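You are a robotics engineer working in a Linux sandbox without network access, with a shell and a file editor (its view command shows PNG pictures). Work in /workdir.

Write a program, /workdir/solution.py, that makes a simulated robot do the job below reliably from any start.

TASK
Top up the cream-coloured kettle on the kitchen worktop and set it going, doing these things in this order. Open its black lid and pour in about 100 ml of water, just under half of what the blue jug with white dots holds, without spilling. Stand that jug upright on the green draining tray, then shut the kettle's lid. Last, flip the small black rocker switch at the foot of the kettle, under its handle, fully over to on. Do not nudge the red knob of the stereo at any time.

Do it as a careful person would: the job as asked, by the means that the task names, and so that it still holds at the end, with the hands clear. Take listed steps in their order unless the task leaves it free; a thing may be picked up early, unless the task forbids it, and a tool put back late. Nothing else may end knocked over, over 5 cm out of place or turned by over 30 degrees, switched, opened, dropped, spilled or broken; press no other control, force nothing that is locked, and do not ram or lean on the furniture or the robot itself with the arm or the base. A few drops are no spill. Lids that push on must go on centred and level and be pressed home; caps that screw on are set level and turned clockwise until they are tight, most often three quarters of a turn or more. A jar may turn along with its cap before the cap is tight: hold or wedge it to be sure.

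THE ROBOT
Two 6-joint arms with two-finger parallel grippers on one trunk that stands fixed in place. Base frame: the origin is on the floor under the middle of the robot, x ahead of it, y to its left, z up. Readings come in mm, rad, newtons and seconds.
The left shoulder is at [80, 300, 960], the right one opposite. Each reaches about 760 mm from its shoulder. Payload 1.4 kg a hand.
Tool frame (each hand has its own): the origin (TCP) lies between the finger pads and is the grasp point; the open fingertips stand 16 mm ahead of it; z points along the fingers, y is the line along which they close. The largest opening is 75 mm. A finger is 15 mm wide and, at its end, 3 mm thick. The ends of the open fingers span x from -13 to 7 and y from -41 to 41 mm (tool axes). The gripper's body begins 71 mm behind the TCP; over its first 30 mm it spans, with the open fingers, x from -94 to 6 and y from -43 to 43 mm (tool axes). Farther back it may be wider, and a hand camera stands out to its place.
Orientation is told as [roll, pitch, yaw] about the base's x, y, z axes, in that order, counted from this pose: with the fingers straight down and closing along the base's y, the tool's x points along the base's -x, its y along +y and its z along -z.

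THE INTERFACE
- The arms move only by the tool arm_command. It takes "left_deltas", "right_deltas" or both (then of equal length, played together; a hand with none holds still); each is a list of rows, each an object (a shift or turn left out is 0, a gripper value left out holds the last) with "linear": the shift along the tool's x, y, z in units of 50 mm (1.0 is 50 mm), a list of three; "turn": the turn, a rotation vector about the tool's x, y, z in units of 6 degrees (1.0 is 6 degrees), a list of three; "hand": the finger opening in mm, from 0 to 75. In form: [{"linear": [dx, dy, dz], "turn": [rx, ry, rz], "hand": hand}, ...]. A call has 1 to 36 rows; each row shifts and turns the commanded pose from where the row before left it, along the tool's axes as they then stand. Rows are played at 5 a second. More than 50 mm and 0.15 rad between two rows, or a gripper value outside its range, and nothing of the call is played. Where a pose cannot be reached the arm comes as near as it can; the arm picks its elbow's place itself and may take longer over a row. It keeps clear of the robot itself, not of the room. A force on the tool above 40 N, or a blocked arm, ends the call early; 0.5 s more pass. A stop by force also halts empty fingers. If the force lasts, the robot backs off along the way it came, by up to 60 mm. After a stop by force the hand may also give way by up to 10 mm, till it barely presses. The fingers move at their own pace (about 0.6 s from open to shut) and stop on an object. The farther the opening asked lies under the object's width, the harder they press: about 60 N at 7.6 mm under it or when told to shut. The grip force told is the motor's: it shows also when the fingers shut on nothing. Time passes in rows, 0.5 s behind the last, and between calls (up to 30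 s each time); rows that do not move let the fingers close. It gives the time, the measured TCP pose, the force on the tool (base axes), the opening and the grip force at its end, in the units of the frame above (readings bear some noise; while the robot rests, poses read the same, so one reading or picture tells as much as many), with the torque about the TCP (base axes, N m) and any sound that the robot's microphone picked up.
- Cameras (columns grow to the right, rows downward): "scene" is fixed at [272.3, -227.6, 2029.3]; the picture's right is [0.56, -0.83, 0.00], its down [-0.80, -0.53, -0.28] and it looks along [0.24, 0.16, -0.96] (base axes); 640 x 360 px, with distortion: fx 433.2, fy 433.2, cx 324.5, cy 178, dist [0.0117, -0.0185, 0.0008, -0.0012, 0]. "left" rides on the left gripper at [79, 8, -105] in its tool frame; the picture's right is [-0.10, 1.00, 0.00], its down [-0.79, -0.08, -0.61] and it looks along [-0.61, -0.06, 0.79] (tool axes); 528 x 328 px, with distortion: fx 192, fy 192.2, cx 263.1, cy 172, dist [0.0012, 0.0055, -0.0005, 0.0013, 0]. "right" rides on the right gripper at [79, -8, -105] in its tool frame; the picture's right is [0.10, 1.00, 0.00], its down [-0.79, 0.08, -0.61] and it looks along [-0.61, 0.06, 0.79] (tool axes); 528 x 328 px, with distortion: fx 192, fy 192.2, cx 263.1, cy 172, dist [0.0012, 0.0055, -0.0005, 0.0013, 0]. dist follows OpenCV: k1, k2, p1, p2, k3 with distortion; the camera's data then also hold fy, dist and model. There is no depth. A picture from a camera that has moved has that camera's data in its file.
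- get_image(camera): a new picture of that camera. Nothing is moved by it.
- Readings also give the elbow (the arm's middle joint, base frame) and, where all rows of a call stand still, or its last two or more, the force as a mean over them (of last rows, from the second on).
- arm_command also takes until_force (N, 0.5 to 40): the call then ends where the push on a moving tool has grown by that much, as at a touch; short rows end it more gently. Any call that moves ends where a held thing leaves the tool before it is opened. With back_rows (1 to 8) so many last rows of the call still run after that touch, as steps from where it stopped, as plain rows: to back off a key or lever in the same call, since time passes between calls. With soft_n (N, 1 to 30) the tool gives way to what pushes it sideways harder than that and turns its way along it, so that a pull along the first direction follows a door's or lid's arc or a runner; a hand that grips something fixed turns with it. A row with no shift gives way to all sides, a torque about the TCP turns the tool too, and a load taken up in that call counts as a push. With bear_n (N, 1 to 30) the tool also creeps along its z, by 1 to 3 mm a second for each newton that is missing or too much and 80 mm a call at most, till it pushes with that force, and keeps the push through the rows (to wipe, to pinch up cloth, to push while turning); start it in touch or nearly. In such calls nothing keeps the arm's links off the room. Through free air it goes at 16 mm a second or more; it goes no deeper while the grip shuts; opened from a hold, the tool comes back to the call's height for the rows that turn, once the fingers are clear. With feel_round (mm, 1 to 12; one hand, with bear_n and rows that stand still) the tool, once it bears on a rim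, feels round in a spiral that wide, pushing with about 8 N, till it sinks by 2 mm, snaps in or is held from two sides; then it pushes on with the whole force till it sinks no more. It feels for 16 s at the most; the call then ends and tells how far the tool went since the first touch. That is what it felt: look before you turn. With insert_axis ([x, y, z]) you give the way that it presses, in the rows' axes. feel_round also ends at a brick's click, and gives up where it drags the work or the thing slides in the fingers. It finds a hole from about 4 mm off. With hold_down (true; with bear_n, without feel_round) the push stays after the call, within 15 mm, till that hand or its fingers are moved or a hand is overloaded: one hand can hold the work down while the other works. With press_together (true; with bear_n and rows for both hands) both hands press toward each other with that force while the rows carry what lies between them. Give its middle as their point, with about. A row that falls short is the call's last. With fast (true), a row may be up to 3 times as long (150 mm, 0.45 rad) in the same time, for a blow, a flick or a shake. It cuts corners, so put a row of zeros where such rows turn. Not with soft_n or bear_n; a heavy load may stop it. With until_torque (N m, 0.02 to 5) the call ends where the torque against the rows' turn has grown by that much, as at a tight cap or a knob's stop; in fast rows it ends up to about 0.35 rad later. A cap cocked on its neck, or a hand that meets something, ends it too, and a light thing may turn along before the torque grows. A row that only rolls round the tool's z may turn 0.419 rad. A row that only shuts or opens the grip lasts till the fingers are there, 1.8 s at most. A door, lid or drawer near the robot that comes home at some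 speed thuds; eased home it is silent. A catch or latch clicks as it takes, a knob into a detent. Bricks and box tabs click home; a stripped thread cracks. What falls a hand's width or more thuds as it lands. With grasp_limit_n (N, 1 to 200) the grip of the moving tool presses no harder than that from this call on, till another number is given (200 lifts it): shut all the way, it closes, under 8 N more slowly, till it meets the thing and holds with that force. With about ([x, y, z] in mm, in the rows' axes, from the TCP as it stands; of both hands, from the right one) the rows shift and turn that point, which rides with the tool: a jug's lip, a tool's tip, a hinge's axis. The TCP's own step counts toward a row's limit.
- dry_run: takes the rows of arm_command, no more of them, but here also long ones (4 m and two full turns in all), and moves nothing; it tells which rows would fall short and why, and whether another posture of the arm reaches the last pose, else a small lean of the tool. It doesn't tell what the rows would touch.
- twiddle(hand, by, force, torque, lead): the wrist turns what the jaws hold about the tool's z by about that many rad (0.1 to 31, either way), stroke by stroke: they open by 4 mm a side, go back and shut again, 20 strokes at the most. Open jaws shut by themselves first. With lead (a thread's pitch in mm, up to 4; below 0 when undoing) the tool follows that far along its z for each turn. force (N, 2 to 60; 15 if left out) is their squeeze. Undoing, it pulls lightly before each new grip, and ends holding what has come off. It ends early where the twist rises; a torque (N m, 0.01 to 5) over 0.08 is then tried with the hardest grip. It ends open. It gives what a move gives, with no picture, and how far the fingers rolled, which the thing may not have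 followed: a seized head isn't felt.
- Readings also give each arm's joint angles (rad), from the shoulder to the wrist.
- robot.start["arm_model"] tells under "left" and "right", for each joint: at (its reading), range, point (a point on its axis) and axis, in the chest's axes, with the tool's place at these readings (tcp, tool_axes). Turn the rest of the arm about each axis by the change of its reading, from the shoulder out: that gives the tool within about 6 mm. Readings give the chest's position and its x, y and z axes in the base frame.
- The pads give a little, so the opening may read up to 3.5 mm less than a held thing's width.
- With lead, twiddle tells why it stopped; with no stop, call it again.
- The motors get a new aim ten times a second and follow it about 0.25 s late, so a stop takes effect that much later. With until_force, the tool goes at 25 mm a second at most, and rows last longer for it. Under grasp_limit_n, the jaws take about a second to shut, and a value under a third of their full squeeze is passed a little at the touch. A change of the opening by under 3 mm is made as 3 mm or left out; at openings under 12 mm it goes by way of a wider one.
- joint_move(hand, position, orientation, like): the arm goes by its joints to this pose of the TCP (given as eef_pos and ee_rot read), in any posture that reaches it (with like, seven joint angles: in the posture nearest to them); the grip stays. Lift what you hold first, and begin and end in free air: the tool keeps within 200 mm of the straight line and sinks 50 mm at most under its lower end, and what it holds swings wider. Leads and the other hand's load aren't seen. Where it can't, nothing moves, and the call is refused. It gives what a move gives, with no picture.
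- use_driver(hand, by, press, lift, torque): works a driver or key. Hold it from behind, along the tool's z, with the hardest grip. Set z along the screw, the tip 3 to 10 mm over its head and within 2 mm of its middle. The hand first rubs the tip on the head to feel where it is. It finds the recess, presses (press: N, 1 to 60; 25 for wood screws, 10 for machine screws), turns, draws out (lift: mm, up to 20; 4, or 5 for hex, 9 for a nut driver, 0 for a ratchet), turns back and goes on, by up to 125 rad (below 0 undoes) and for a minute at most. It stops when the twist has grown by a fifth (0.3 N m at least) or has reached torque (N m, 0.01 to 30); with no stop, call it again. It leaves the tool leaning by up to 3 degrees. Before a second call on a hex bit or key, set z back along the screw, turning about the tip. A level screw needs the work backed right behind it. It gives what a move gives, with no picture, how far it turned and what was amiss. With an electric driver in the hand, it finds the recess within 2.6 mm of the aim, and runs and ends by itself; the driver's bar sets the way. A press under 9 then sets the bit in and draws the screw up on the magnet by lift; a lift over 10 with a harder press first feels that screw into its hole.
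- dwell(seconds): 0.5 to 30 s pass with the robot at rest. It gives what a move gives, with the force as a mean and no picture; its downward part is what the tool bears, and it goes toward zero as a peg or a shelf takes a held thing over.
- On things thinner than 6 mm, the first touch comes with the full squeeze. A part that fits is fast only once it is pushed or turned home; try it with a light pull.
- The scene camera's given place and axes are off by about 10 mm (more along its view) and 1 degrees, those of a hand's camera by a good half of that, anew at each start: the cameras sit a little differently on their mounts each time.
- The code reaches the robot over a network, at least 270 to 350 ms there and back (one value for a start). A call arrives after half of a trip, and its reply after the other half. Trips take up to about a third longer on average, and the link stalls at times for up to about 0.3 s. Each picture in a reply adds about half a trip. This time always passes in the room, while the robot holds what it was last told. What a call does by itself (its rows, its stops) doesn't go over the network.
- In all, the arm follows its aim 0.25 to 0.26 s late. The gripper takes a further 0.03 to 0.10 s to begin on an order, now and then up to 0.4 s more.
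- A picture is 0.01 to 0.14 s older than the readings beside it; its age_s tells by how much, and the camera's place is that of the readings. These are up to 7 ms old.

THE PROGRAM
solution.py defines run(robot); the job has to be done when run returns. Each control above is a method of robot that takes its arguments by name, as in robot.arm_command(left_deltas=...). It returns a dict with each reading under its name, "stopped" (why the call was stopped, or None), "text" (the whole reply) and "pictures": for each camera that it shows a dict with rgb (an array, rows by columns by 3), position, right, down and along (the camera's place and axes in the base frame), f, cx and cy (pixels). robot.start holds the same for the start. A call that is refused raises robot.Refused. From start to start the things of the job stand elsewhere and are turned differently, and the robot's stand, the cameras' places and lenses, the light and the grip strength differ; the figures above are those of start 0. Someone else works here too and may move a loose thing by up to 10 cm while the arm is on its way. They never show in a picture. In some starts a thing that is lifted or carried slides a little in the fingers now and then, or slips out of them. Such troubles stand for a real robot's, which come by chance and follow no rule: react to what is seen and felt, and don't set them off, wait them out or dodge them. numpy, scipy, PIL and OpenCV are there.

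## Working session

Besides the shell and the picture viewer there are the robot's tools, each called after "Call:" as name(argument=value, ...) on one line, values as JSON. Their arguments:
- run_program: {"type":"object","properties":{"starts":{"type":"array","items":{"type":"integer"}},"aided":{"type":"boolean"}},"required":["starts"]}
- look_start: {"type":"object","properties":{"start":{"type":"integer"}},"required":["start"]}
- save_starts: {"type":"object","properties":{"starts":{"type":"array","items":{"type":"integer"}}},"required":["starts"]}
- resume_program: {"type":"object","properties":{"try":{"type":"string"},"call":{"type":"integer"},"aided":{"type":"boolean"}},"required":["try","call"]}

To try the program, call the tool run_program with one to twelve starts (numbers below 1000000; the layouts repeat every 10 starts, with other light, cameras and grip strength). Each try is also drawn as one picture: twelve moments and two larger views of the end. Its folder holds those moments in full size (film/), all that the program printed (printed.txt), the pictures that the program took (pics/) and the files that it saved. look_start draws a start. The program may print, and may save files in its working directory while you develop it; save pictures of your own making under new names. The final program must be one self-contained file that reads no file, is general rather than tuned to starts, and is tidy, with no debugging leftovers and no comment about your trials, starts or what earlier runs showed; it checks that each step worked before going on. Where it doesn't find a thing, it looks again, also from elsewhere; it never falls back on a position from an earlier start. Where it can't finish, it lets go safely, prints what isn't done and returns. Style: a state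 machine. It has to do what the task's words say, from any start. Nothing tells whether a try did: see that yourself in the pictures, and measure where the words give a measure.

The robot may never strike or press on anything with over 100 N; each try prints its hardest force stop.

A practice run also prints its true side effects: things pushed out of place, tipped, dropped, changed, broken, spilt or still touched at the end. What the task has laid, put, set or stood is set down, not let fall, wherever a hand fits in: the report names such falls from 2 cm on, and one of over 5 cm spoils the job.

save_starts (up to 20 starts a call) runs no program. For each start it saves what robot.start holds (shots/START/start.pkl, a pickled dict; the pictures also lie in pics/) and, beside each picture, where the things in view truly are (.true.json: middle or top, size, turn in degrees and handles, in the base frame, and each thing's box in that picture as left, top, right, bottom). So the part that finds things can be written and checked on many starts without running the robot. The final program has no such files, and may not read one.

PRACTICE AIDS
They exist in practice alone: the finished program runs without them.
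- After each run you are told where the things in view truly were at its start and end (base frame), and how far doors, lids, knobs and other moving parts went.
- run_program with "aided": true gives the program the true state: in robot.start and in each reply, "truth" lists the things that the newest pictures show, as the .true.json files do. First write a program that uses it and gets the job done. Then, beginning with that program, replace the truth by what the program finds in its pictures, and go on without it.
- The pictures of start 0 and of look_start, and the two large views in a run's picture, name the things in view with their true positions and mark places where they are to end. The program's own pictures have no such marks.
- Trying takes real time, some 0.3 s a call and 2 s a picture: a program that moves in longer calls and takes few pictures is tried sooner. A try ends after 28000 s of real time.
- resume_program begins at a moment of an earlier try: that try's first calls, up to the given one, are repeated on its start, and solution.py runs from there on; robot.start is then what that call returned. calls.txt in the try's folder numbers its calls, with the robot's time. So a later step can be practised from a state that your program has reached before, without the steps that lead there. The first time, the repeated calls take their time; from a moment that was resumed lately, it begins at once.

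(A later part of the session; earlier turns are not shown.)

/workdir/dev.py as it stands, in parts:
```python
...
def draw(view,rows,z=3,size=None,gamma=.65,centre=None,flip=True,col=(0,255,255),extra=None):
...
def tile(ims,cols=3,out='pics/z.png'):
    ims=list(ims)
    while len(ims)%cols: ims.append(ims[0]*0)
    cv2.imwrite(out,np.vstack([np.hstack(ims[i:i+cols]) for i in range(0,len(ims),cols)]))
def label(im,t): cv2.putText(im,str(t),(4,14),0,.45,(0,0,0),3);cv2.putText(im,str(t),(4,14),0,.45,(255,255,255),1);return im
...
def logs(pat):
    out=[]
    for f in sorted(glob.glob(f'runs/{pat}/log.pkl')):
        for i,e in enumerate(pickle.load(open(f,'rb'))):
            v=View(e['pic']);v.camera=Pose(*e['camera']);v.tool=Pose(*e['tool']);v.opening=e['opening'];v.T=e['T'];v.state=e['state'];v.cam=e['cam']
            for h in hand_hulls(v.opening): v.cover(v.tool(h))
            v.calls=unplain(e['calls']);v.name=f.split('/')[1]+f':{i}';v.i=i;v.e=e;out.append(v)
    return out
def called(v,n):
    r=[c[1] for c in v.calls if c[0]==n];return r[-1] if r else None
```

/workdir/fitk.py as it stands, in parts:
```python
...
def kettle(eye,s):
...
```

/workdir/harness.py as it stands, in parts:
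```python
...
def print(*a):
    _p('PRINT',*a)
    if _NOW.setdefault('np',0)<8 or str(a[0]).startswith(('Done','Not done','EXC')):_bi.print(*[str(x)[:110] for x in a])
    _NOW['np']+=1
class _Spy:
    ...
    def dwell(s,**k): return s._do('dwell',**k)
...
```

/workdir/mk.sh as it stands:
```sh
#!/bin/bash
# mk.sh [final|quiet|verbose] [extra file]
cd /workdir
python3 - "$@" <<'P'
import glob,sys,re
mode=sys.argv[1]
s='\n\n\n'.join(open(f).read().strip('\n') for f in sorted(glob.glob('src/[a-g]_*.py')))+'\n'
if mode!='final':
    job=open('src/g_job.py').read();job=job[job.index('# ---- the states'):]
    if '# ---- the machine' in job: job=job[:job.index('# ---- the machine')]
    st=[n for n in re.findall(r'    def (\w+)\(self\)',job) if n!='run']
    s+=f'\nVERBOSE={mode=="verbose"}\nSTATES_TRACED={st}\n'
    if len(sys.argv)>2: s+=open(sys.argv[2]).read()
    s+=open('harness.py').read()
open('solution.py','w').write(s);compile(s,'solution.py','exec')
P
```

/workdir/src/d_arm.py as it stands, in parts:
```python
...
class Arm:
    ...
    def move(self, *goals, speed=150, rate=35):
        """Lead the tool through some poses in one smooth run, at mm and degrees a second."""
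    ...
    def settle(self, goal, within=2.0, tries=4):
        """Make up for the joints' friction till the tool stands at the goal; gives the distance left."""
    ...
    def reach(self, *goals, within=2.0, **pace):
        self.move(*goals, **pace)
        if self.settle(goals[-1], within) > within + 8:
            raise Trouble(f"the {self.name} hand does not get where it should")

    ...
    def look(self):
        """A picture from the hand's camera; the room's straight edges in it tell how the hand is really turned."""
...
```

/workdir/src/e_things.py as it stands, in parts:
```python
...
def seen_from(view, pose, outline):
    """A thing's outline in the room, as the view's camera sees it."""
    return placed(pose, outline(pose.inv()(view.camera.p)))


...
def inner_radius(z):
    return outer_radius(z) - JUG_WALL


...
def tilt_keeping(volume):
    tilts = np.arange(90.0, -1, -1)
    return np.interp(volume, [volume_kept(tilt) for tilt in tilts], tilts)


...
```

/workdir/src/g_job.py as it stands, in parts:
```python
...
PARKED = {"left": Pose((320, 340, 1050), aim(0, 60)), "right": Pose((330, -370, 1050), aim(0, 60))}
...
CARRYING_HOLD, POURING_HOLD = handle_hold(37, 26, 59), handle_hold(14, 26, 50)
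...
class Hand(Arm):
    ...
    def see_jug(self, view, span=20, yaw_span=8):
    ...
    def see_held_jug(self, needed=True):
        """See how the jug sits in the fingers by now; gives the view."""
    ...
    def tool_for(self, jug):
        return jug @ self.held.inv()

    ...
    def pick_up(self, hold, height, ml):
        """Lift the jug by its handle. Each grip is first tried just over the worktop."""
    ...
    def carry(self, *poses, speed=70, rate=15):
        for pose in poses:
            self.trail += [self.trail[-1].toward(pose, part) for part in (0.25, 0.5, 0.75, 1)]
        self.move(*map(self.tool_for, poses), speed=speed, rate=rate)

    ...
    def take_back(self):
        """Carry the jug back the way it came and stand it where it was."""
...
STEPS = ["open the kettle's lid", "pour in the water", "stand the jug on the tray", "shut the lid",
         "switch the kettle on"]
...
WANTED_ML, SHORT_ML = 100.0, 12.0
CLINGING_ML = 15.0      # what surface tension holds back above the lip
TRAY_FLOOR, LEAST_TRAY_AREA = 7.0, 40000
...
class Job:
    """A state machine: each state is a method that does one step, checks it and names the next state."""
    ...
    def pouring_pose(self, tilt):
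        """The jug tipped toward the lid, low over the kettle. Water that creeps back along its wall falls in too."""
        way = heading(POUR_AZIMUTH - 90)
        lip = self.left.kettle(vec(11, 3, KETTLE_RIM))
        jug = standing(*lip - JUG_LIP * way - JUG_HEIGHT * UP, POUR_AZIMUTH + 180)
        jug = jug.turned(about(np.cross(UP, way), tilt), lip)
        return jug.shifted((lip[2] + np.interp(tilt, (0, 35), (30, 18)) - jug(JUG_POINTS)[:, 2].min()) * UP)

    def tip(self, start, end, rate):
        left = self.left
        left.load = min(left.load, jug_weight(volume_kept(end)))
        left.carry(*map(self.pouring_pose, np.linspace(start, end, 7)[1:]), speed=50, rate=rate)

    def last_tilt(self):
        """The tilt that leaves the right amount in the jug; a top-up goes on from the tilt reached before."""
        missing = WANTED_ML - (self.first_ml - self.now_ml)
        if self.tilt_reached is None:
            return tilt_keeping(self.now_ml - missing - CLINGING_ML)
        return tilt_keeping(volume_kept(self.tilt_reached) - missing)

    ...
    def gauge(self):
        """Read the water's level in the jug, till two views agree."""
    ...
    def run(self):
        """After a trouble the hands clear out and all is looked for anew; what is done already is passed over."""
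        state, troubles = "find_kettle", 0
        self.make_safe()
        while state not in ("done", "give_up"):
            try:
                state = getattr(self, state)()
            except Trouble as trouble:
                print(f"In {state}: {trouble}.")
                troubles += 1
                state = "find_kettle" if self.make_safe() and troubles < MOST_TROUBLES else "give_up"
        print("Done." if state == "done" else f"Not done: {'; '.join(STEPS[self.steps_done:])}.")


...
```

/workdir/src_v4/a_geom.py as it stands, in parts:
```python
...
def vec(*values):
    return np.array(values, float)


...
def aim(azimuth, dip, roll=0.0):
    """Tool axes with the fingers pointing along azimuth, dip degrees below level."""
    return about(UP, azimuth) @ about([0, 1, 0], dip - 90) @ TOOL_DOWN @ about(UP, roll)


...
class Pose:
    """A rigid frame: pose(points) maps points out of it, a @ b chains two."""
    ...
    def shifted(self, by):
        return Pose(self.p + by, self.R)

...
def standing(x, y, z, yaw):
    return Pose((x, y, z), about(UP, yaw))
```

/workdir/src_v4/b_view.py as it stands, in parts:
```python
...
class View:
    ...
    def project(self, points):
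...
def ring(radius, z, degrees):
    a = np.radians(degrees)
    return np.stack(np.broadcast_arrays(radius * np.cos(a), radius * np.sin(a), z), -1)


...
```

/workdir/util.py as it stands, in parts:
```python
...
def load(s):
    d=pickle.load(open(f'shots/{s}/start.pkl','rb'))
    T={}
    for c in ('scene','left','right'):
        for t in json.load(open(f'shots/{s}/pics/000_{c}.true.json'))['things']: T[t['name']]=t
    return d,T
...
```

```bash
cd /workdir && grep -H "ML" runs/*/log.txt | awk '{print $1,$3,$4}' | sed 's/runs.//; s/.log.txt://' | column -c 200; python3 - <<'P'
import json,glob
t=json.load(open(sorted(glob.glob('shots/0/*scene*.true.json')+glob.glob('shots/0/pics/*scene*.true.json'))[0]))
for x in (t if isinstance(t,list) else t.get('things',t)):
    print(x)
P
ls runs/028_start31; cat runs/028_start31/printed.txt
```

```text
{'name': 'kettle lid', 'centre': [611.0, 117.0, 1045.0], 'handles': [[610.0, 133.0, 1068.0]], 'moves': 'turns', 'axis': [1.0, 0.0, 0.0], 'pivot': [610.0, 58.0, 1045.0], 'now': -0.0, 'shut_open': [0.0, 82.0], 'box': [267, 77, 316, 121]}
{'name': 'coffee bean jug', 'centre': [676.0, -60.0, 875.0], 'size': [120.0, 68.0, 90.0], 'yaw': 180.0, 'tilt': 0, 'foot_top_z': [830.0, 920.0], 'handles': [[624.0, -60.0, 884.0]], 'box': [349, 118, 379, 158]}
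{'name': 'kettle', 'centre': [610.0, 89.0, 944.0], 'size': [219.0, 156.0, 196.0], 'yaw': -90.0, 'tilt': 0, 'foot_top_z': [846.0, 1042.0], 'handles': [[610.0, -5.0, 959.0]], 'box': [264, 78, 337, 154]}
{'name': 'draining tray', 'centre': [685.0, -338.0, 842.0], 'size': [260.0, 400.0, 25.0], 'yaw': -58.0, 'tilt': 0, 'foot_top_z': [830.0, 855.0], 'box': [398, 127, 497, 271]}
{'name': 'kettle switch', 'centre': [513.0, 65.0, 868.0], 'handles': [[509.0, 62.0, 872.0]], 'moves': 'turns', 'axis': [0.5, -0.87, 0.0], 'pivot': [547.0, 84.0, 868.0], 'now': -0.0, 'shut_open': [0.0, 14.0], 'box': [287, 152, 297, 169]}
{'name': 'stereo power knob', 'centre': [727.0, 255.0, 1020.0], 'handles': [[719.0, 255.0, 1020.0]], 'moves': 'turns', 'axis': [1.0, 0.0, 0.0], 'pivot': [738.0, 255.0, 1020.0], 'now': 0.0, 'shut_open': [0.0, 70.0], 'box': [270, 34, 284, 51]}
{'name': 'honey jar', 'centre': [560.0, 380.0, 883.0], 'size': [80.0, 80.0, 94.0], 'yaw': -120.0, 'tilt': 0, 'foot_top_z': [836.0, 929.0], 'box': [196, 77, 229, 108]}
{'name': 'honey jar lid', 'centre': [560.0, 380.0, 936.0], 'size': [73.0, 73.0, 12.0], 'yaw': -120.0, 'tilt': 0, 'foot_top_z': [930.0, 942.0], 'box': [193, 68, 221, 94]}
{'name': 'far kitchen drawer', 'centre': [657.0, -360.0, 725.0], 'handles': [[474.0, -360.0, 688.0]], 'moves': 'slides', 'axis': [-1.0, 0.0, 0.0], 'now': 0.0, 'shut_open': [0.0, 343.0], 'box': [345, 223, 473, 310]}
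{'name': 'low crate', 'centre': [585.0, 470.0, 915.0], 'size': [420.0, 250.0, 170.0], 'yaw': -90.0, 'tilt': 0, 'foot_top_z': [830.0, 1000.0], 'box': [93, -5, 278, 144]}
{'name': 'kettle base', 'centre': [610.0, 120.0, 841.0], 'size': [179.0, 179.0, 23.0], 'yaw': -90.0, 'tilt': 0, 'foot_top_z': [830.0, 853.0], 'box': [265, 110, 327, 160]}
{'name': 'cream tub', 'centre': [610.0, 540.0, 897.0], 'size': [134.0, 134.0, 122.0], 'yaw': -140.0, 'tilt': 0, 'foot_top_z': [836.0, 958.0], 'box': [158, 36, 205, 75]}
{'name': 'cream tub cap', 'centre': [610.0, 540.0, 957.0], 'size': [142.0, 142.0, 10.0], 'yaw': -140.0, 'tilt': 0, 'foot_top_z': [952.0, 962.0], 'box': [146, 13, 198, 58]}
{'name': 'near kitchen drawer', 'centre': [657.0, 480.0, 725.0], 'handles': [[474.0, 480.0, 688.0]], 'moves': 'slides', 'axis': [-1.0, 0.0, 0.0], 'now': 0.0, 'shut_open': [0.0, 343.0], 'box': [138, 85, 239, 156]}
{'name': 'near cassette flap', 'centre': [731.0, 225.0, 911.0], 'handles': [[721.0, 225.0, 949.0]], 'moves': 'turns', 'axis': [0.0, -1.0, 0.0], 'pivot': [730.0, 225.0, 865.0], 'now': -0.0, 'shut_open': [0.0, 38.0], 'box': [271, 50, 306, 82]}
calls.txt
film
film.png
log.pkl
log.txt
pics
printed.txt
snap.pkl
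solution.py
Done.bash: column: command not found
```

```bash
cd /workdir && grep -H "ML" runs/*/log.txt | sed 's/runs.//; s/.log.txt://; s/ *ML//' | paste - - - ; sed -n 1,5p runs/028_start31/calls.txt; tail -3 runs/028_start31/calls.txt
```

```text
019_start0 (166.57, 166.57)	019_start0 (166.57, 82.18)	020_start0 (165.03, 165.03)
021_start0 (165.03, 165.03)	021_start10 (168.10, 168.10)	021_start11 (168.10, 168.10)
021_start2 (166.57, 166.57)	021_start3 (165.03, 165.03)	021_start4 (165.03, 165.03)
021_start5 (168.10, 168.10)	021_start8 (154.18, 154.18)	021_start9 (168.10, 168.10)
021_start9 (168.10, 80.57)	021_start9 (168.10, 61.27)	024_start3 (164.54, 164.54)
024_start3 (159.74, 159.74)	024_start3 (159.74, 55.25)	024_start6 (161.34, 161.34)
024_start6 (161.34, 53.58)	024_start7 (161.34, 161.34)	024_start7 (161.34, 60.25)
024_start8 (161.34, 161.34)	024_start8 (161.34, 55.25)	025_start20 (161.34, 161.34)
025_start20 (161.34, 51.92)	025_start21 (161.34, 161.34)	025_start22 (161.34, 161.34)
025_start22 (161.34, 60.25)	025_start24 (161.34, 161.34)	025_start24 (161.34, 51.92)
026_start20 (None, None)	026_start21 (None, None)	026_start22 (None, None)
026_start24 (None, None)	027_start31 (162.95, 162.95)	027_start31 (162.95, 56.91)
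027_start33 (161.34, 161.34)	027_start33 (161.34, 55.25)	028_start31 (162.95, 162.95)
028_start31 (162.95, 61.92)	028_start36 (161.34, 161.34)	028_start36 (161.34, 53.58)
028_start37 (162.95, 162.95)	028_start37 (162.95, 51.92)	028_start38 (161.34, 161.34)
028_start38 (161.34, 56.91)		
1 3.3 s arm_command
2 6.4 s arm_command
3 8.8 s arm_command
4 9.2 s get_image
5 12.5 s arm_command
179 400.0 s arm_command
180 400.4 s get_image
181 403.4 s arm_command
```

```bash
cd /workdir && cat dev.py; ls runs/028_start31/pics | tr '\n' ' '; ls runs
```

```text
import glob,pickle,json
for f in sorted(glob.glob('/workdir/src/[a-f]_*.py')): exec(compile(open(f).read(),f,'exec'))
np.set_printoptions(precision=2,suppress=True,linewidth=200)
def start_of(s):
    d=pickle.load(open(f'shots/{s}/start.pkl','rb'));T={}
    for c in ('scene','left','right'):
        for t in json.load(open(f'shots/{s}/pics/000_{c}.true.json'))['things']: T[t['name']]=t
    return d,T
def read_pose(r,h): return Pose(r[h+'_eef_pos'],Rotation.from_euler('xyz',r[h+'_ee_rot']).as_matrix()@TOOL_DOWN)
def draw(view,rows,z=3,size=None,gamma=.65,centre=None,flip=True,col=(0,255,255),extra=None):
    px=view.project(rows[:,:3]);ok=(rows[:,10]>0);sh=view.shows(px)
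    inb=ok&(px[:,0]>0)&(px[:,0]<view.width)&(px[:,1]>0)&(px[:,1]<view.height)
    w,h=size or (210,160)
    c=np.array(centre) if centre is not None else ((px[inb].min(0)+px[inb].max(0))/2 if inb.any() else np.array([264,164]))
    x0,y0=(c-[w/2,h/2]).round().astype(int)
    im=cv2.copyMakeBorder(view.rgb[...,::-1],400,400,400,400,0)[y0+400:y0+400+h,x0+400:x0+400+w]
    im=cv2.resize((255*(im/255.)**gamma).astype(np.uint8),(int(w*z),int(h*z)),interpolation=cv2.INTER_CUBIC)
    for u,s in zip(px[ok],sh[ok]):
        cv2.circle(im,tuple((((u-[x0,y0]+.5)*z-.5)*8).round().astype(int)),10,col if s else (0,0,255),-1,cv2.LINE_AA,3)
    if extra is not None:
        for u in extra: cv2.circle(im,tuple((((u-[x0,y0]+.5)*z-.5)*8).round().astype(int)),10,(255,0,255),-1,cv2.LINE_AA,3)
    return np.ascontiguousarray(im[::-1,::-1]) if flip else im
def tile(ims,cols=3,out='pics/z.png'):
    ims=list(ims)
    while len(ims)%cols: ims.append(ims[0]*0)
    cv2.imwrite(out,np.vstack([np.hstack(ims[i:i+cols]) for i in range(0,len(ims),cols)]))
def label(im,t): cv2.putText(im,str(t),(4,14),0,.45,(0,0,0),3);cv2.putText(im,str(t),(4,14),0,.45,(255,255,255),1);return im
_M={}
def mounts(s):
    if s not in _M:
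        d,T=start_of(s);_M[s]={}
        for h in('left','right'):
            v=View(d['pictures'][h]);v.camera=nom=read_pose(d,h).inv()@v.camera
            _M[s][h]=(nom,calibrate_mount(v,d[h+'_opening'])[0])
    return _M[s]
def views(run,cams=('left','right')):
    out=[]
    for f in sorted(glob.glob(f'runs/{run:03d}_*/log.pkl')):
      s=int(f.split('start')[1].split('/')[0]);run_flex={}
      for rec in pickle.load(open(f,'rb')):
        n,c,r=rec[:3];st=rec[3] if len(rec)>3 else {}
        if c not in cams:continue
        v=View(r['pictures'][c]);v.cam=c;v.T={t['name']:t for t in r.get('truth',[])};v.state=st;v.s=s;v.run=run;v.name=n
        if c!='scene':
            nom,true=mounts(s)[c];tool=v.camera@nom.inv();v.read=tool;v.camera=tool@true
            for P in hand_hulls(st.get(c+'_opening',75)):v.cover(tool(P))
            f0=run_flex.get(c);g=tool@flex_pose(np.zeros(3) if f0 is None else f0);v.camera=g@true
            Q,sd=room_tilt(v,g.R,vec(2,2,4) if f0 is None else vec(1.5,1.5,1.5));v.sd=sd;v.flex=rotvec_of(tool.R.T@Q@g.R)
            run_flex[c]=v.flex if f0 is None else .7*f0+.3*v.flex
            v.tool=tool@flex_pose(v.flex);v.camera=v.tool@true
        out.append(v)
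    return out
def unplain(x):
    if isinstance(x,tuple) and len(x)==3 and isinstance(x[0],str) and x[0]=='P': return Pose(x[1],x[2])
    if isinstance(x,(tuple,list)): return type(x)(map(unplain,x))
    return x
def logs(pat):
    out=[]
    for f in sorted(glob.glob(f'runs/{pat}/log.pkl')):
        for i,e in enumerate(pickle.load(open(f,'rb'))):
            v=View(e['pic']);v.camera=Pose(*e['camera']);v.tool=Pose(*e['tool']);v.opening=e['opening'];v.T=e['T'];v.state=e['state'];v.cam=e['cam']
            for h in hand_hulls(v.opening): v.cover(v.tool(h))
            v.calls=unplain(e['calls']);v.name=f.split('/')[1]+f':{i}';v.i=i;v.e=e;out.append(v)
    return out
def called(v,n):
    r=[c[1] for c in v.calls if c[0]==n];return r[-1] if r else None
000_left.json 000_left.png 000_right.json 000_right.png 000_scene.json 000_scene.png 005_left.json 005_left.png 008_left.json 008_left.png 012_left.json 012_left.png 026_left.json 026_left.png 030_right.json 030_right.png 032_right.json 032_right.png 037_right.json 037_right.png 051_right.json 051_right.png 056_right.json 056_right.png 064_right.json 064_right.png 069_right.json 069_right.png 078_right.json 078_right.png 083_right.json 083_right.png 086_right.json 086_right.png 093_left.json 093_left.png 098_left.json 098_left.png 105_left.json 105_left.png 109_left.json 109_left.png 115_left.json 115_left.png 121_left.json 121_left.png 124_left.json 124_left.png 130_left.json 130_left.png 138_left.json 138_left.png 144_right.json 144_right.png 148_right.json 148_right.png 152_right.json 152_right.png 158_right.json 158_right.png 165_right.json 165_right.png 168_right.json 168_right.png 170_right.json 170_right.png 181_right.json 181_right.png 183_right.json 183_right.png 188_left.json 188_left.png 191_left.json 191_left.png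 202_left.json 202_left.png 204_left.json 204_left.png 208_left.json 208_left.png 218_left.json 218_left.png 002_start1
003_start0
004_start0
005_start0
006_start0
007_start5
008_start3
008_start9
009_start0
010_start0
011_start0
012_start0
013_start0
014_start0
015_start0
016_start0
017_start0
018_start0
019_start0
020_start0
021_start0
021_start1
021_start10
021_start11
021_start2
021_start3
021_start4
021_start5
021_start6
021_start7
021_start8
021_start9
022_start0
023_start0
023_start10
023_start11
023_start2
024_start3
024_start6
024_start7
024_start8
025_start20
025_start21
025_start22
025_start24
026_start20
026_start21
026_start22
026_start24
027_start31
027_start33
027_start37
027_start38
028_start31
028_start36
028_start37
028_start38
```

```bash
cd /workdir && cat > t45.py <<'P'
exec(open('dev.py').read())
ims=[]
for pat in ('028_start31','028_start36','028_start37'):
    vs=[v for v in logs(pat) if v.state=='gauge']
    for v in (vs[0],vs[1],vs[-1]):
        jug=called(v,'jug_from_above')[0];lv=called(v,'water_level')[0]
        rows=seen_from(v,jug,jug_outline)
        c=v.project(jug(vec(0,0,60)))
        rows[:,10]=0
        ex=v.project(jug(ring(inner_radius(lv),lv,np.arange(0,360,20))))
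        ims.append(label(draw(v,rows,z=2.6,size=(160,140),centre=c,flip=False,extra=ex),f'{v.name} {lv:.1f}'))
tile(ims)
P
python3 t45.py
```

```text
(no output)
```

View /workdir/pics/z.png

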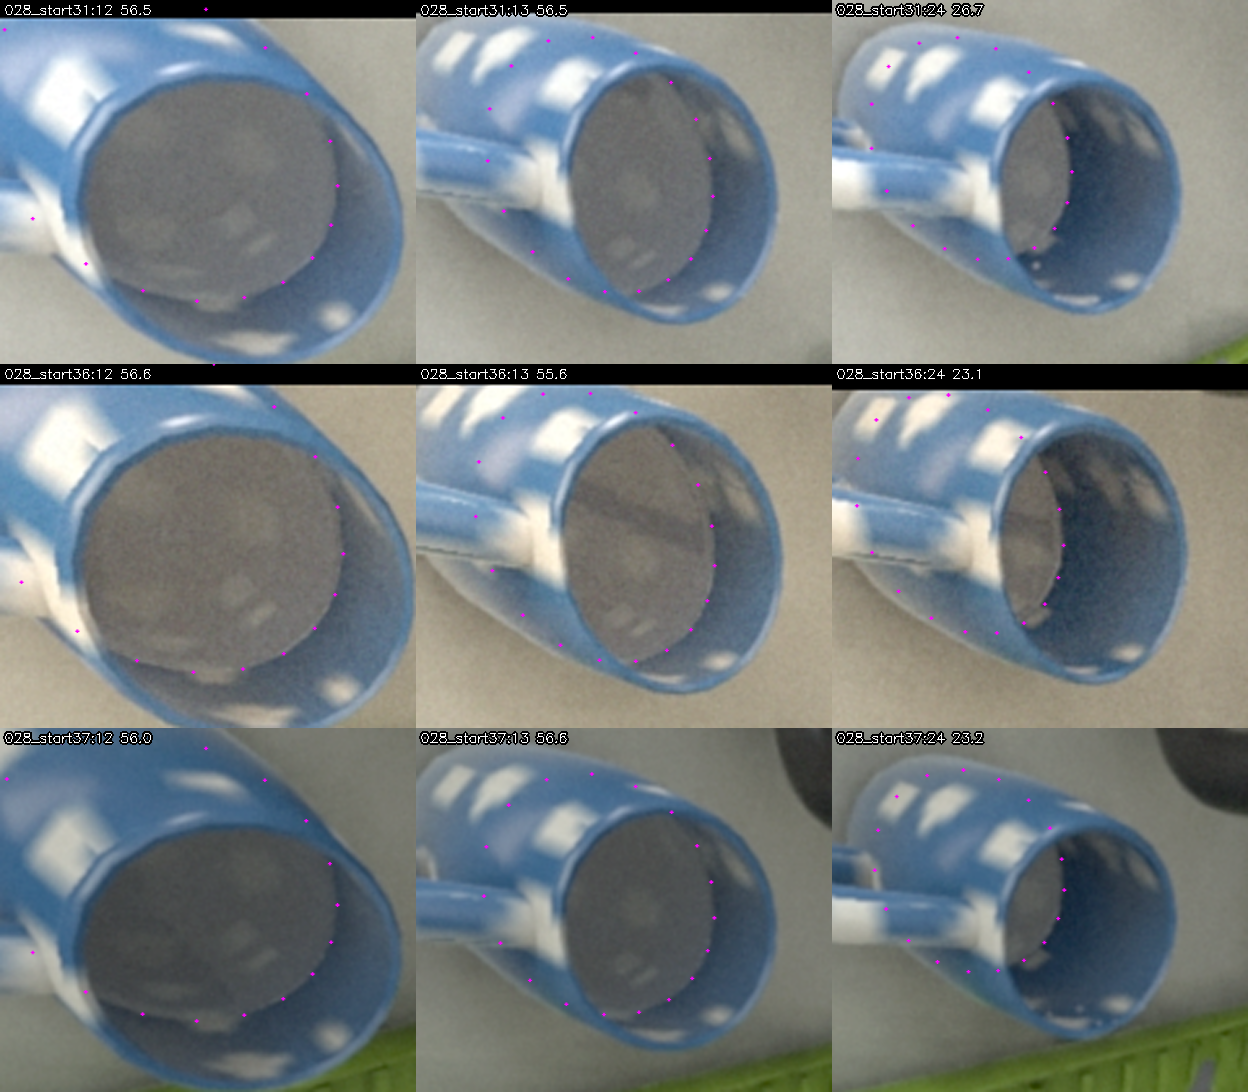

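```bash
cd /workdir && python3 - <<'P'
import pickle,glob
keys=set();names=set()
for f in glob.glob('runs/028_*/log.pkl')+glob.glob('runs/025_start21/log.pkl'):
    for e in pickle.load(open(f,'rb')):
        for n,t in e['T'].items(): keys|=set(t);names.add(n)
print(keys,names)
d=pickle.load(open('shots/0/start.pkl','rb'));print(list(d));print(d['text'][:1500])
P
cat rs.sh; grep -n "==\|TROUBLE\|find_held" runs/025_start21/log.txt | cut -c1-170 | tail -40; tail -1 runs/025_start21/calls.txt; head -c 600 t3[0-9].py | grep -i -n "ml\|volume" | head
```

```text
{'pivot', 'size', 'handles', 'yaw', 'centre', 'tilt', 'foot_top_z', 'axis', 'moves', 'name', 'now', 'shut_open'} {'stereo', 'stereo tuning knob', 'kettle base', 'honey jar lid', 'low crate', 'far kitchen drawer', 'kettle', 'coffee bean jug', 'draining tray', 'stereo volume knob', 'stereo power knob', 'middle kitchen drawer', 'near cassette flap', 'kettle switch', 'kettle lid', 'cream tub', 'glue bottle', 'honey jar', 'cream tub cap', 'far cassette flap'}
['stopped', 'text', 't', 'left_eef_pos', 'left_ee_rot', 'left_ft_force', 'left_ft_torque', 'left_opening', 'left_gripper_force', 'left_joint angles', 'left_elbow', 'right_eef_pos', 'right_ee_rot', 'right_ft_force', 'right_ft_torque', 'right_opening', 'right_gripper_force', 'right_joint angles', 'right_elbow', 'chest position', 'chest axes', 'pictures', 'arm_model']
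t: 0.0
left_eef_pos: [306.2, 301.6, 885.0]
left_ee_rot: [0.003, -0.002, -0.002]
left_ft_force: [-0.4, 0.0, -0.8]
left_ft_torque: [0.0, 0.02, -0.02]
left_opening: 74.9
left_gripper_force: 0.2
left_joint angles: [-0.003, 0.138, 0.0, 2.063, 0.937, 1.574, -0.005]
left_elbow: [115.9, 299.9, 1220.8]
right_eef_pos: [398.9, -300.2, 884.6]
right_ee_rot: [-0.007, -0.007, 0.007]
right_ft_force: [0.0, 1.7, -0.8]
right_ft_torque: [0.02, -0.01, 0.03]
right_opening: 74.9
right_gripper_force: 0.0
right_joint angles: [0.003, 0.468, 0.0, 1.627, 1.04, 1.578, -0.003]
right_elbow: [198.9, -300.0, 1196.1]
chest position: [0.0, -0.1, 960.0]
chest axes: [[1.0, 0.0, 0.0], [0.0, 1.0, 0.0], [0.0, 0.0, 1.0]]
#!/bin/bash
# rs.sh run_dir_glob n extra.py : solution.py that resumes from snapshot n with resumed(job) from extra.py
cd /workdir
python3 - "$@" <<'P'
import sys,glob,pickle,zlib,base64
d=glob.glob('runs/'+sys.argv[1])[0];n=int(sys.argv[2])
sn=pickle.load(open(d+'/snap.pkl','rb'))[n]
open('/tmp/extra.py','w').write(f'SNAP_N={n}\nSNAP={base64.b64encode(zlib.compress(pickle.dumps(sn,2)))!r}\n'+'\n'.join(sys.argv[4:])+'\n'+open(sys.argv[3]).read())
print(d,n)
P
./mk.sh quiet /tmp/extra.py
3:== find_kettle #2 t=6.4
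7:== open_lid #4 t=8.9
26:== find_jug #20 t=47.0
31:== approach_jug #22 t=49.8
35:== free_handle #24 t=53.8
49:== fetch_jug #36 t=79.7
59:   find_held_jug (P([690.1  65.8 826.9] yaw -140.0 tilt 0.7), 0.62)  TRUE [696.2  58.5] z 830.0 yaw -140.0 tilt 0
64:   find_held_jug (P([690.3  64.9 856.6] yaw -140.3 tilt 0.8), 0.88)  TRUE [697.2  59.5] z 859.0 yaw -140.0 tilt 0
69:   find_held_jug (P([545.2  28.7 862.7] yaw -176.2 tilt 1.0), 0.94)  TRUE [549.4  18.6] z 859.0 yaw -176.0 tilt 1
77:== gauge #59 t=123.5
94:== pour #69 t=148.3
107:   find_held_jug (P([555.5  21.  828.1] yaw -177.0 tilt 1.0), 0.46)  TRUE [554.4  22.6] z 830.0 yaw -176.0 tilt 0
115:   find_held_jug (P([553.2  23.5 854. ] yaw -176.4 tilt 4.8), 0.63)  TRUE [554.5  25.2] z 850.0 yaw -177.0 tilt 4
119:   find_held_jug (P([ 574.8  236.1 1066.1] yaw 177.1 tilt 41.1), 0.14)  TRUE [561.5 234.2] z 1024.0 yaw 178.0 tilt 54
126:   find_held_jug (P([ 558.3  323.8 1056.3] yaw -144.4 tilt 58.2), 0.13)  TRUE [544.2 320.5] z 1003.0 yaw -129.0 tilt 71
132:   find_held_jug (P([ 627.   311.3 1089.9] yaw 179.8 tilt 75.3), 0.06)  TRUE [551.9 338.7] z 1047.0 yaw -119.0 tilt 87
135:   find_held_jug (P([ 626.4  305.7 1088.8] yaw 180.0 tilt 75.6), 0.08)  TRUE [552.9 333.7] z 1045.0 yaw -119.0 tilt 87
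140:   find_held_jug (P([563.6  22.9 885.1] yaw -175.9 tilt 3.0), 0.06)  TRUE [494.4  21.4] z 819.0 yaw -174.0 tilt 72
143:   TROUBLE the left hand does not get where it should
146:   find_held_jug (P([574.2  18.3 901.2] yaw -173.2 tilt 9.3), 0.04)  TRUE [500.5  21.2] z 823.0 yaw -177.0 tilt 78
150:   find_held_jug (P([572.3  12.2 894.3] yaw -175.2 tilt 7.5), 0.03)  TRUE [499.5  17.4] z 824.0 yaw -179.0 tilt 81
154:   find_held_jug (P([575.4  12.4 896.3] yaw -174.5 tilt 6.9), 0.02)  TRUE [499.5  17. ] z 824.0 yaw -180.0 tilt 81
158:   find_held_jug (P([569.5  19.  891.3] yaw -175.7 tilt 4.5), 0.03)  TRUE [496.5  16.2] z 824.0 yaw 178.0 tilt 82
164:   find_held_jug (P([569.5  16.3 901.7] yaw -173.7 tilt 10.8), 0.00)  TRUE [492.7   6.4] z 824.0 yaw 146.0 tilt 85
168:   find_held_jug (P([587.1  27.3 933.7] yaw -171.9 tilt 28.9), 0.02)  TRUE [493.2   3.8] z 827.0 yaw 144.0 tilt 88
172:   find_held_jug (P([581.   19.3 930.4] yaw -173.8 tilt 27.6), 0.04)  TRUE [486.2   1.5] z 828.0 yaw 140.0 tilt 88
135 279.1 s arm_command
```

```bash
cd /workdir && cat > solution.py <<'P'
def run(robot):
    robot.dwell(seconds=1)
P
```

```text
(no output)
```

Call:
resume_program(try="025_start21", call=135, aided=true)

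```text
start 21: the program ran to its end; ended at 281 s after 1 calls; force stops 0; side effects: bean jug tipped; spilled 104 ml or g; bean jug is still touched; something was spilt; picture: runs/029_start21/film.png
truly, at the start (base frame, mm): kettle lid middle [611.0, 217.0, 1045.0], turned to -0.0 degrees (shut 0.0, open 82.0); coffee bean jug middle [676.0, 40.0, 875.0], turned 180.0 degrees; kettle middle [610.0, 189.0, 944.0], turned -90.0 degrees; draining tray middle [705.0, -217.0, 842.0], turned 106.0 degrees; kettle switch middle [513.0, 165.0, 868.0], turned to -0.0 degrees (shut 0.0, open 14.0); stereo power knob middle [727.0, 355.0, 1020.0], turned to 0.0 degrees (shut 0.0, open 70.0); kettle base middle [610.0, 220.0, 841.0], turned -90.0 degrees; honey jar middle [560.0, 480.0, 883.0], turned -120.0 degrees; honey jar lid middle [560.0, 480.0, 936.0], turned -120.0 degrees; far kitchen drawer middle [657.0, -260.0, 725.0], slid to 0.0 (shut 0.0, open 343.0); low crate middle [585.0, 570.0, 915.0], turned -90.0 degrees; near cassette flap middle [731.0, 325.0, 911.0], turned to -0.0 degrees (shut 0.0, open 38.0); middle kitchen drawer middle [657.0, 160.0, 725.0], slid to 0.0 (shut 0.0, open 343.0); far cassette flap middle [731.0, 195.0, 911.0], turned to -0.0 degrees (shut 0.0, open 38.0); stereo volume knob middle [727.0, 260.0, 1020.0], turned to 0.0 degrees (shut 0.0, open 240.0); stereo tuning knob middle [727.0, 165.0, 1020.0], turned to 0.0 degrees (shut 0.0, open 270.0)
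truly, at the end (base frame, mm): kettle lid middle [614.0, 162.0, 1102.0], turned to 81.8 degrees (shut 0.0, open 82.0); coffee bean jug middle [470.0, 18.0, 890.0], turned 96.0 degrees; kettle middle [613.0, 184.0, 944.0], turned -89.0 degrees; draining tray middle [705.0, -217.0, 842.0], turned 106.0 degrees; kettle switch middle [517.0, 158.0, 868.0], turned to 0.0 degrees (shut 0.0, open 14.0); stereo power knob middle [727.0, 355.0, 1020.0], turned to 0.0 degrees (shut 0.0, open 70.0); kettle base middle [611.0, 220.0, 841.0], turned -91.0 degrees; stereo tuning knob middle [727.0, 165.0, 1020.0], turned to 0.0 degrees (shut 0.0, open 270.0); far cassette flap middle [731.0, 195.0, 911.0], turned to -0.0 degrees (shut 0.0, open 38.0); middle kitchen drawer middle [657.0, 160.0, 725.0], slid to 0.0 (shut 0.0, open 343.0); stereo volume knob middle [727.0, 260.0, 1020.0], turned to 0.0 degrees (shut 0.0, open 240.0); near cassette flap middle [731.0, 325.0, 911.0], turned to -0.0 degrees (shut 0.0, open 38.0); far kitchen drawer middle [657.0, -260.0, 725.0], slid to 0.0 (shut 0.0, open 343.0); stereo middle [869.0, 260.0, 998.0], turned -90.0 degrees
truly, parts that move: kettle lid turns from 0 (shut) to 82 (open) degrees: -0 at the start, -0 to 82 on the way, 81.8 at the end; kettle switch turns from 0 (shut) to 14 (open) degrees: -0 at the start, -0 to -0 on the way, 0 at the end; stereo power knob turns from 0 (shut) to 70 (open) degrees: 0 at the start, 0 to 0 on the way, 0 at the end; far kitchen drawer slides from 0 (shut) to 343 (open) mm: 0 at the start, 0 to 0 on the way, 0 at the end; near cassette flap turns from 0 (shut) to 38 (open) degrees: -0 at the start, -0 to -0 on the way, -0 at the end; middle kitchen drawer slides from 0 (shut) to 343 (open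) mm: 0 at the start, 0 to 0 on the way, 0 at the end; far cassette flap turns from 0 (shut) to 38 (open) degrees: -0 at the start, -0 to -0 on the way, -0 at the end; stereo volume knob turns from 0 (shut) to 240 (open) degrees: 0 at the start, 0 to 0 on the way, 0 at the end
```

```bash
cd /workdir && cat > x_cal.py <<'P'
LAST=globals().get('LAST')
def resumed(job):
    left=job.left
    old=Job.pouring_pose
    Job.pouring_pose=lambda s,t: old(s,t).shifted(vec(-70,-165,-60))
    left.jug = job.right.jug.shifted(left.kettle.p - job.right.kettle.p)
    before = Pose(left.jug.p + [-150, 0, 190], aim(0, 30))
    left.move(before); left.see_jug(left.look(), 30)
    left.pick_up(POURING_HOLD, 35, job.now_ml)
    left.carry(standing(*left.kettle.p + [-95, -170, 100], left.jug.yaw), job.pouring_pose(0), speed=80)
    left.see_held_jug()
    brim, last, way_here = tilt_keeping(job.now_ml) - 10, LAST or job.last_tilt(), list(left.trail)
    job.tip(0, brim, 12)
    left.see_held_jug()
    left.reach(left.tool_for(job.pouring_pose(brim)), within=4, speed=30, rate=8)
    job.pours=1
    job.tip(brim, last, 6)
    left.see_held_jug()
    left.settle(left.tool_for(job.pouring_pose(last)), 3, 2)
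    job.robot.dwell(seconds=2)
    left.see_held_jug()
    print('tilt',(left.pose @ left.held).tilt)
    if LAST: return
    job.tip(last, 0, 20)
    job.robot.dwell(seconds=1)
    left.trail = way_here
    left.take_back()
    left.move(before, PARKED["left"])
    job.gauge()
    print('ml',job.first_ml,job.now_ml)
P
./rs.sh 028_start31 69 x_cal.py
```

```text
runs/028_start31 69
```

Call:
resume_program(try="028_start31", call=69, aided=true)

```text
start 31: the program ran to its end; ended at 264 s after 47 calls; force stops 0; side effects: spilled 111 ml or g; something was spilt; picture: runs/030_start31/film.png
truly, at the start (base frame, mm): kettle lid middle [611.0, 217.0, 1045.0], turned to -0.0 degrees (shut 0.0, open 82.0); coffee bean jug middle [676.0, 40.0, 875.0], turned 180.0 degrees; kettle middle [610.0, 189.0, 944.0], turned -90.0 degrees; draining tray middle [705.0, -217.0, 842.0], turned 106.0 degrees; kettle switch middle [513.0, 165.0, 868.0], turned to -0.0 degrees (shut 0.0, open 14.0); stereo power knob middle [727.0, 355.0, 1020.0], turned to 0.0 degrees (shut 0.0, open 70.0); kettle base middle [610.0, 220.0, 841.0], turned -90.0 degrees; honey jar middle [560.0, 480.0, 883.0], turned -120.0 degrees; honey jar lid middle [560.0, 480.0, 936.0], turned -120.0 degrees; far kitchen drawer middle [657.0, -260.0, 725.0], slid to 0.0 (shut 0.0, open 343.0); low crate middle [585.0, 570.0, 915.0], turned -90.0 degrees; near cassette flap middle [731.0, 325.0, 911.0], turned to -0.0 degrees (shut 0.0, open 38.0); middle kitchen drawer middle [657.0, 160.0, 725.0], slid to 0.0 (shut 0.0, open 343.0); far cassette flap middle [731.0, 195.0, 911.0], turned to -0.0 degrees (shut 0.0, open 38.0); stereo volume knob middle [727.0, 260.0, 1020.0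], turned to 0.0 degrees (shut 0.0, open 240.0); stereo tuning knob middle [727.0, 165.0, 1020.0], turned to 0.0 degrees (shut 0.0, open 270.0)
truly, at the end (base frame, mm): kettle lid middle [611.0, 167.0, 1102.0], turned to 81.8 degrees (shut 0.0, open 82.0); coffee bean jug middle [545.0, 13.0, 875.0], turned -177.0 degrees; kettle middle [610.0, 189.0, 944.0], turned -90.0 degrees; draining tray middle [705.0, -217.0, 842.0], turned 106.0 degrees; kettle switch middle [513.0, 165.0, 868.0], turned to 0.0 degrees (shut 0.0, open 14.0); stereo power knob middle [727.0, 355.0, 1020.0], turned to 0.0 degrees (shut 0.0, open 70.0); honey jar lid middle [560.0, 480.0, 936.0], turned -120.0 degrees; kettle base middle [610.0, 220.0, 841.0], turned -90.0 degrees; honey jar middle [560.0, 480.0, 883.0], turned -120.0 degrees; stereo tuning knob middle [727.0, 165.0, 1020.0], turned to 0.0 degrees (shut 0.0, open 270.0); far cassette flap middle [731.0, 195.0, 911.0], turned to -0.0 degrees (shut 0.0, open 38.0); stereo volume knob middle [727.0, 260.0, 1020.0], turned to 0.0 degrees (shut 0.0, open 240.0); middle kitchen drawer middle [657.0, 160.0, 725.0], slid to 0.0 (shut 0.0, open 343.0); low crate middle [585.0, 570.0, 915.0], turned -90.0 degrees; cream tub cap middle [610.0, 640.0, 957.0], turned -140.0 degrees; near cassette flap middle [731.0, 325.0, 911.0], turned to -0.0 degrees (shut 0.0, open 38.0)
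truly, parts that move: kettle lid turns from 0 (shut) to 82 (open) degrees: -0 at the start, -0 to 82 on the way, 81.8 at the end; kettle switch turns from 0 (shut) to 14 (open) degrees: -0 at the start, -0 to -0 on the way, 0 at the end; stereo power knob turns from 0 (shut) to 70 (open) degrees: 0 at the start, 0 to 0 on the way, 0 at the end; far kitchen drawer slides from 0 (shut) to 343 (open) mm: 0 at the start, 0 to 0 on the way, 0 at the end; near cassette flap turns from 0 (shut) to 38 (open) degrees: -0 at the start, -0 to -0 on the way, -0 at the end; middle kitchen drawer slides from 0 (shut) to 343 (open) mm: 0 at the start, 0 to 0 on the way, 0 at the end; far cassette flap turns from 0 (shut) to 38 (open) degrees: -0 at the start, -0 to -0 on the way, -0 at the end; stereo volume knob turns from 0 (shut) to 240 (open) degrees: 0 at the start, 0 to 0 on the way, 0 at the end
tilt 75.95971650656848
ml 162.9457628134423 55.24644728460757
```

```bash
cd /workdir && cp -r src src_v5 && python3 - <<'P'
s=open('src/g_job.py').read()
s=s.replace("CLINGING_ML = 15.0      #","CLINGING_ML = 7.0       #")
s=s.replace('''        print("Done." if state == "done" else f"Not done: {'; '.join(STEPS[self.steps_done:])}.")
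''','''        if state == "done":
            print(f"Done, with about {self.first_ml - self.now_ml:.0f} ml poured.")
        else:
            print(f"Not done: {'; '.join(STEPS[self.steps_done:])}.")
''')
open('src/g_job.py','w').write(s)
P
./mk.sh quiet
```

```text
(no output)
```

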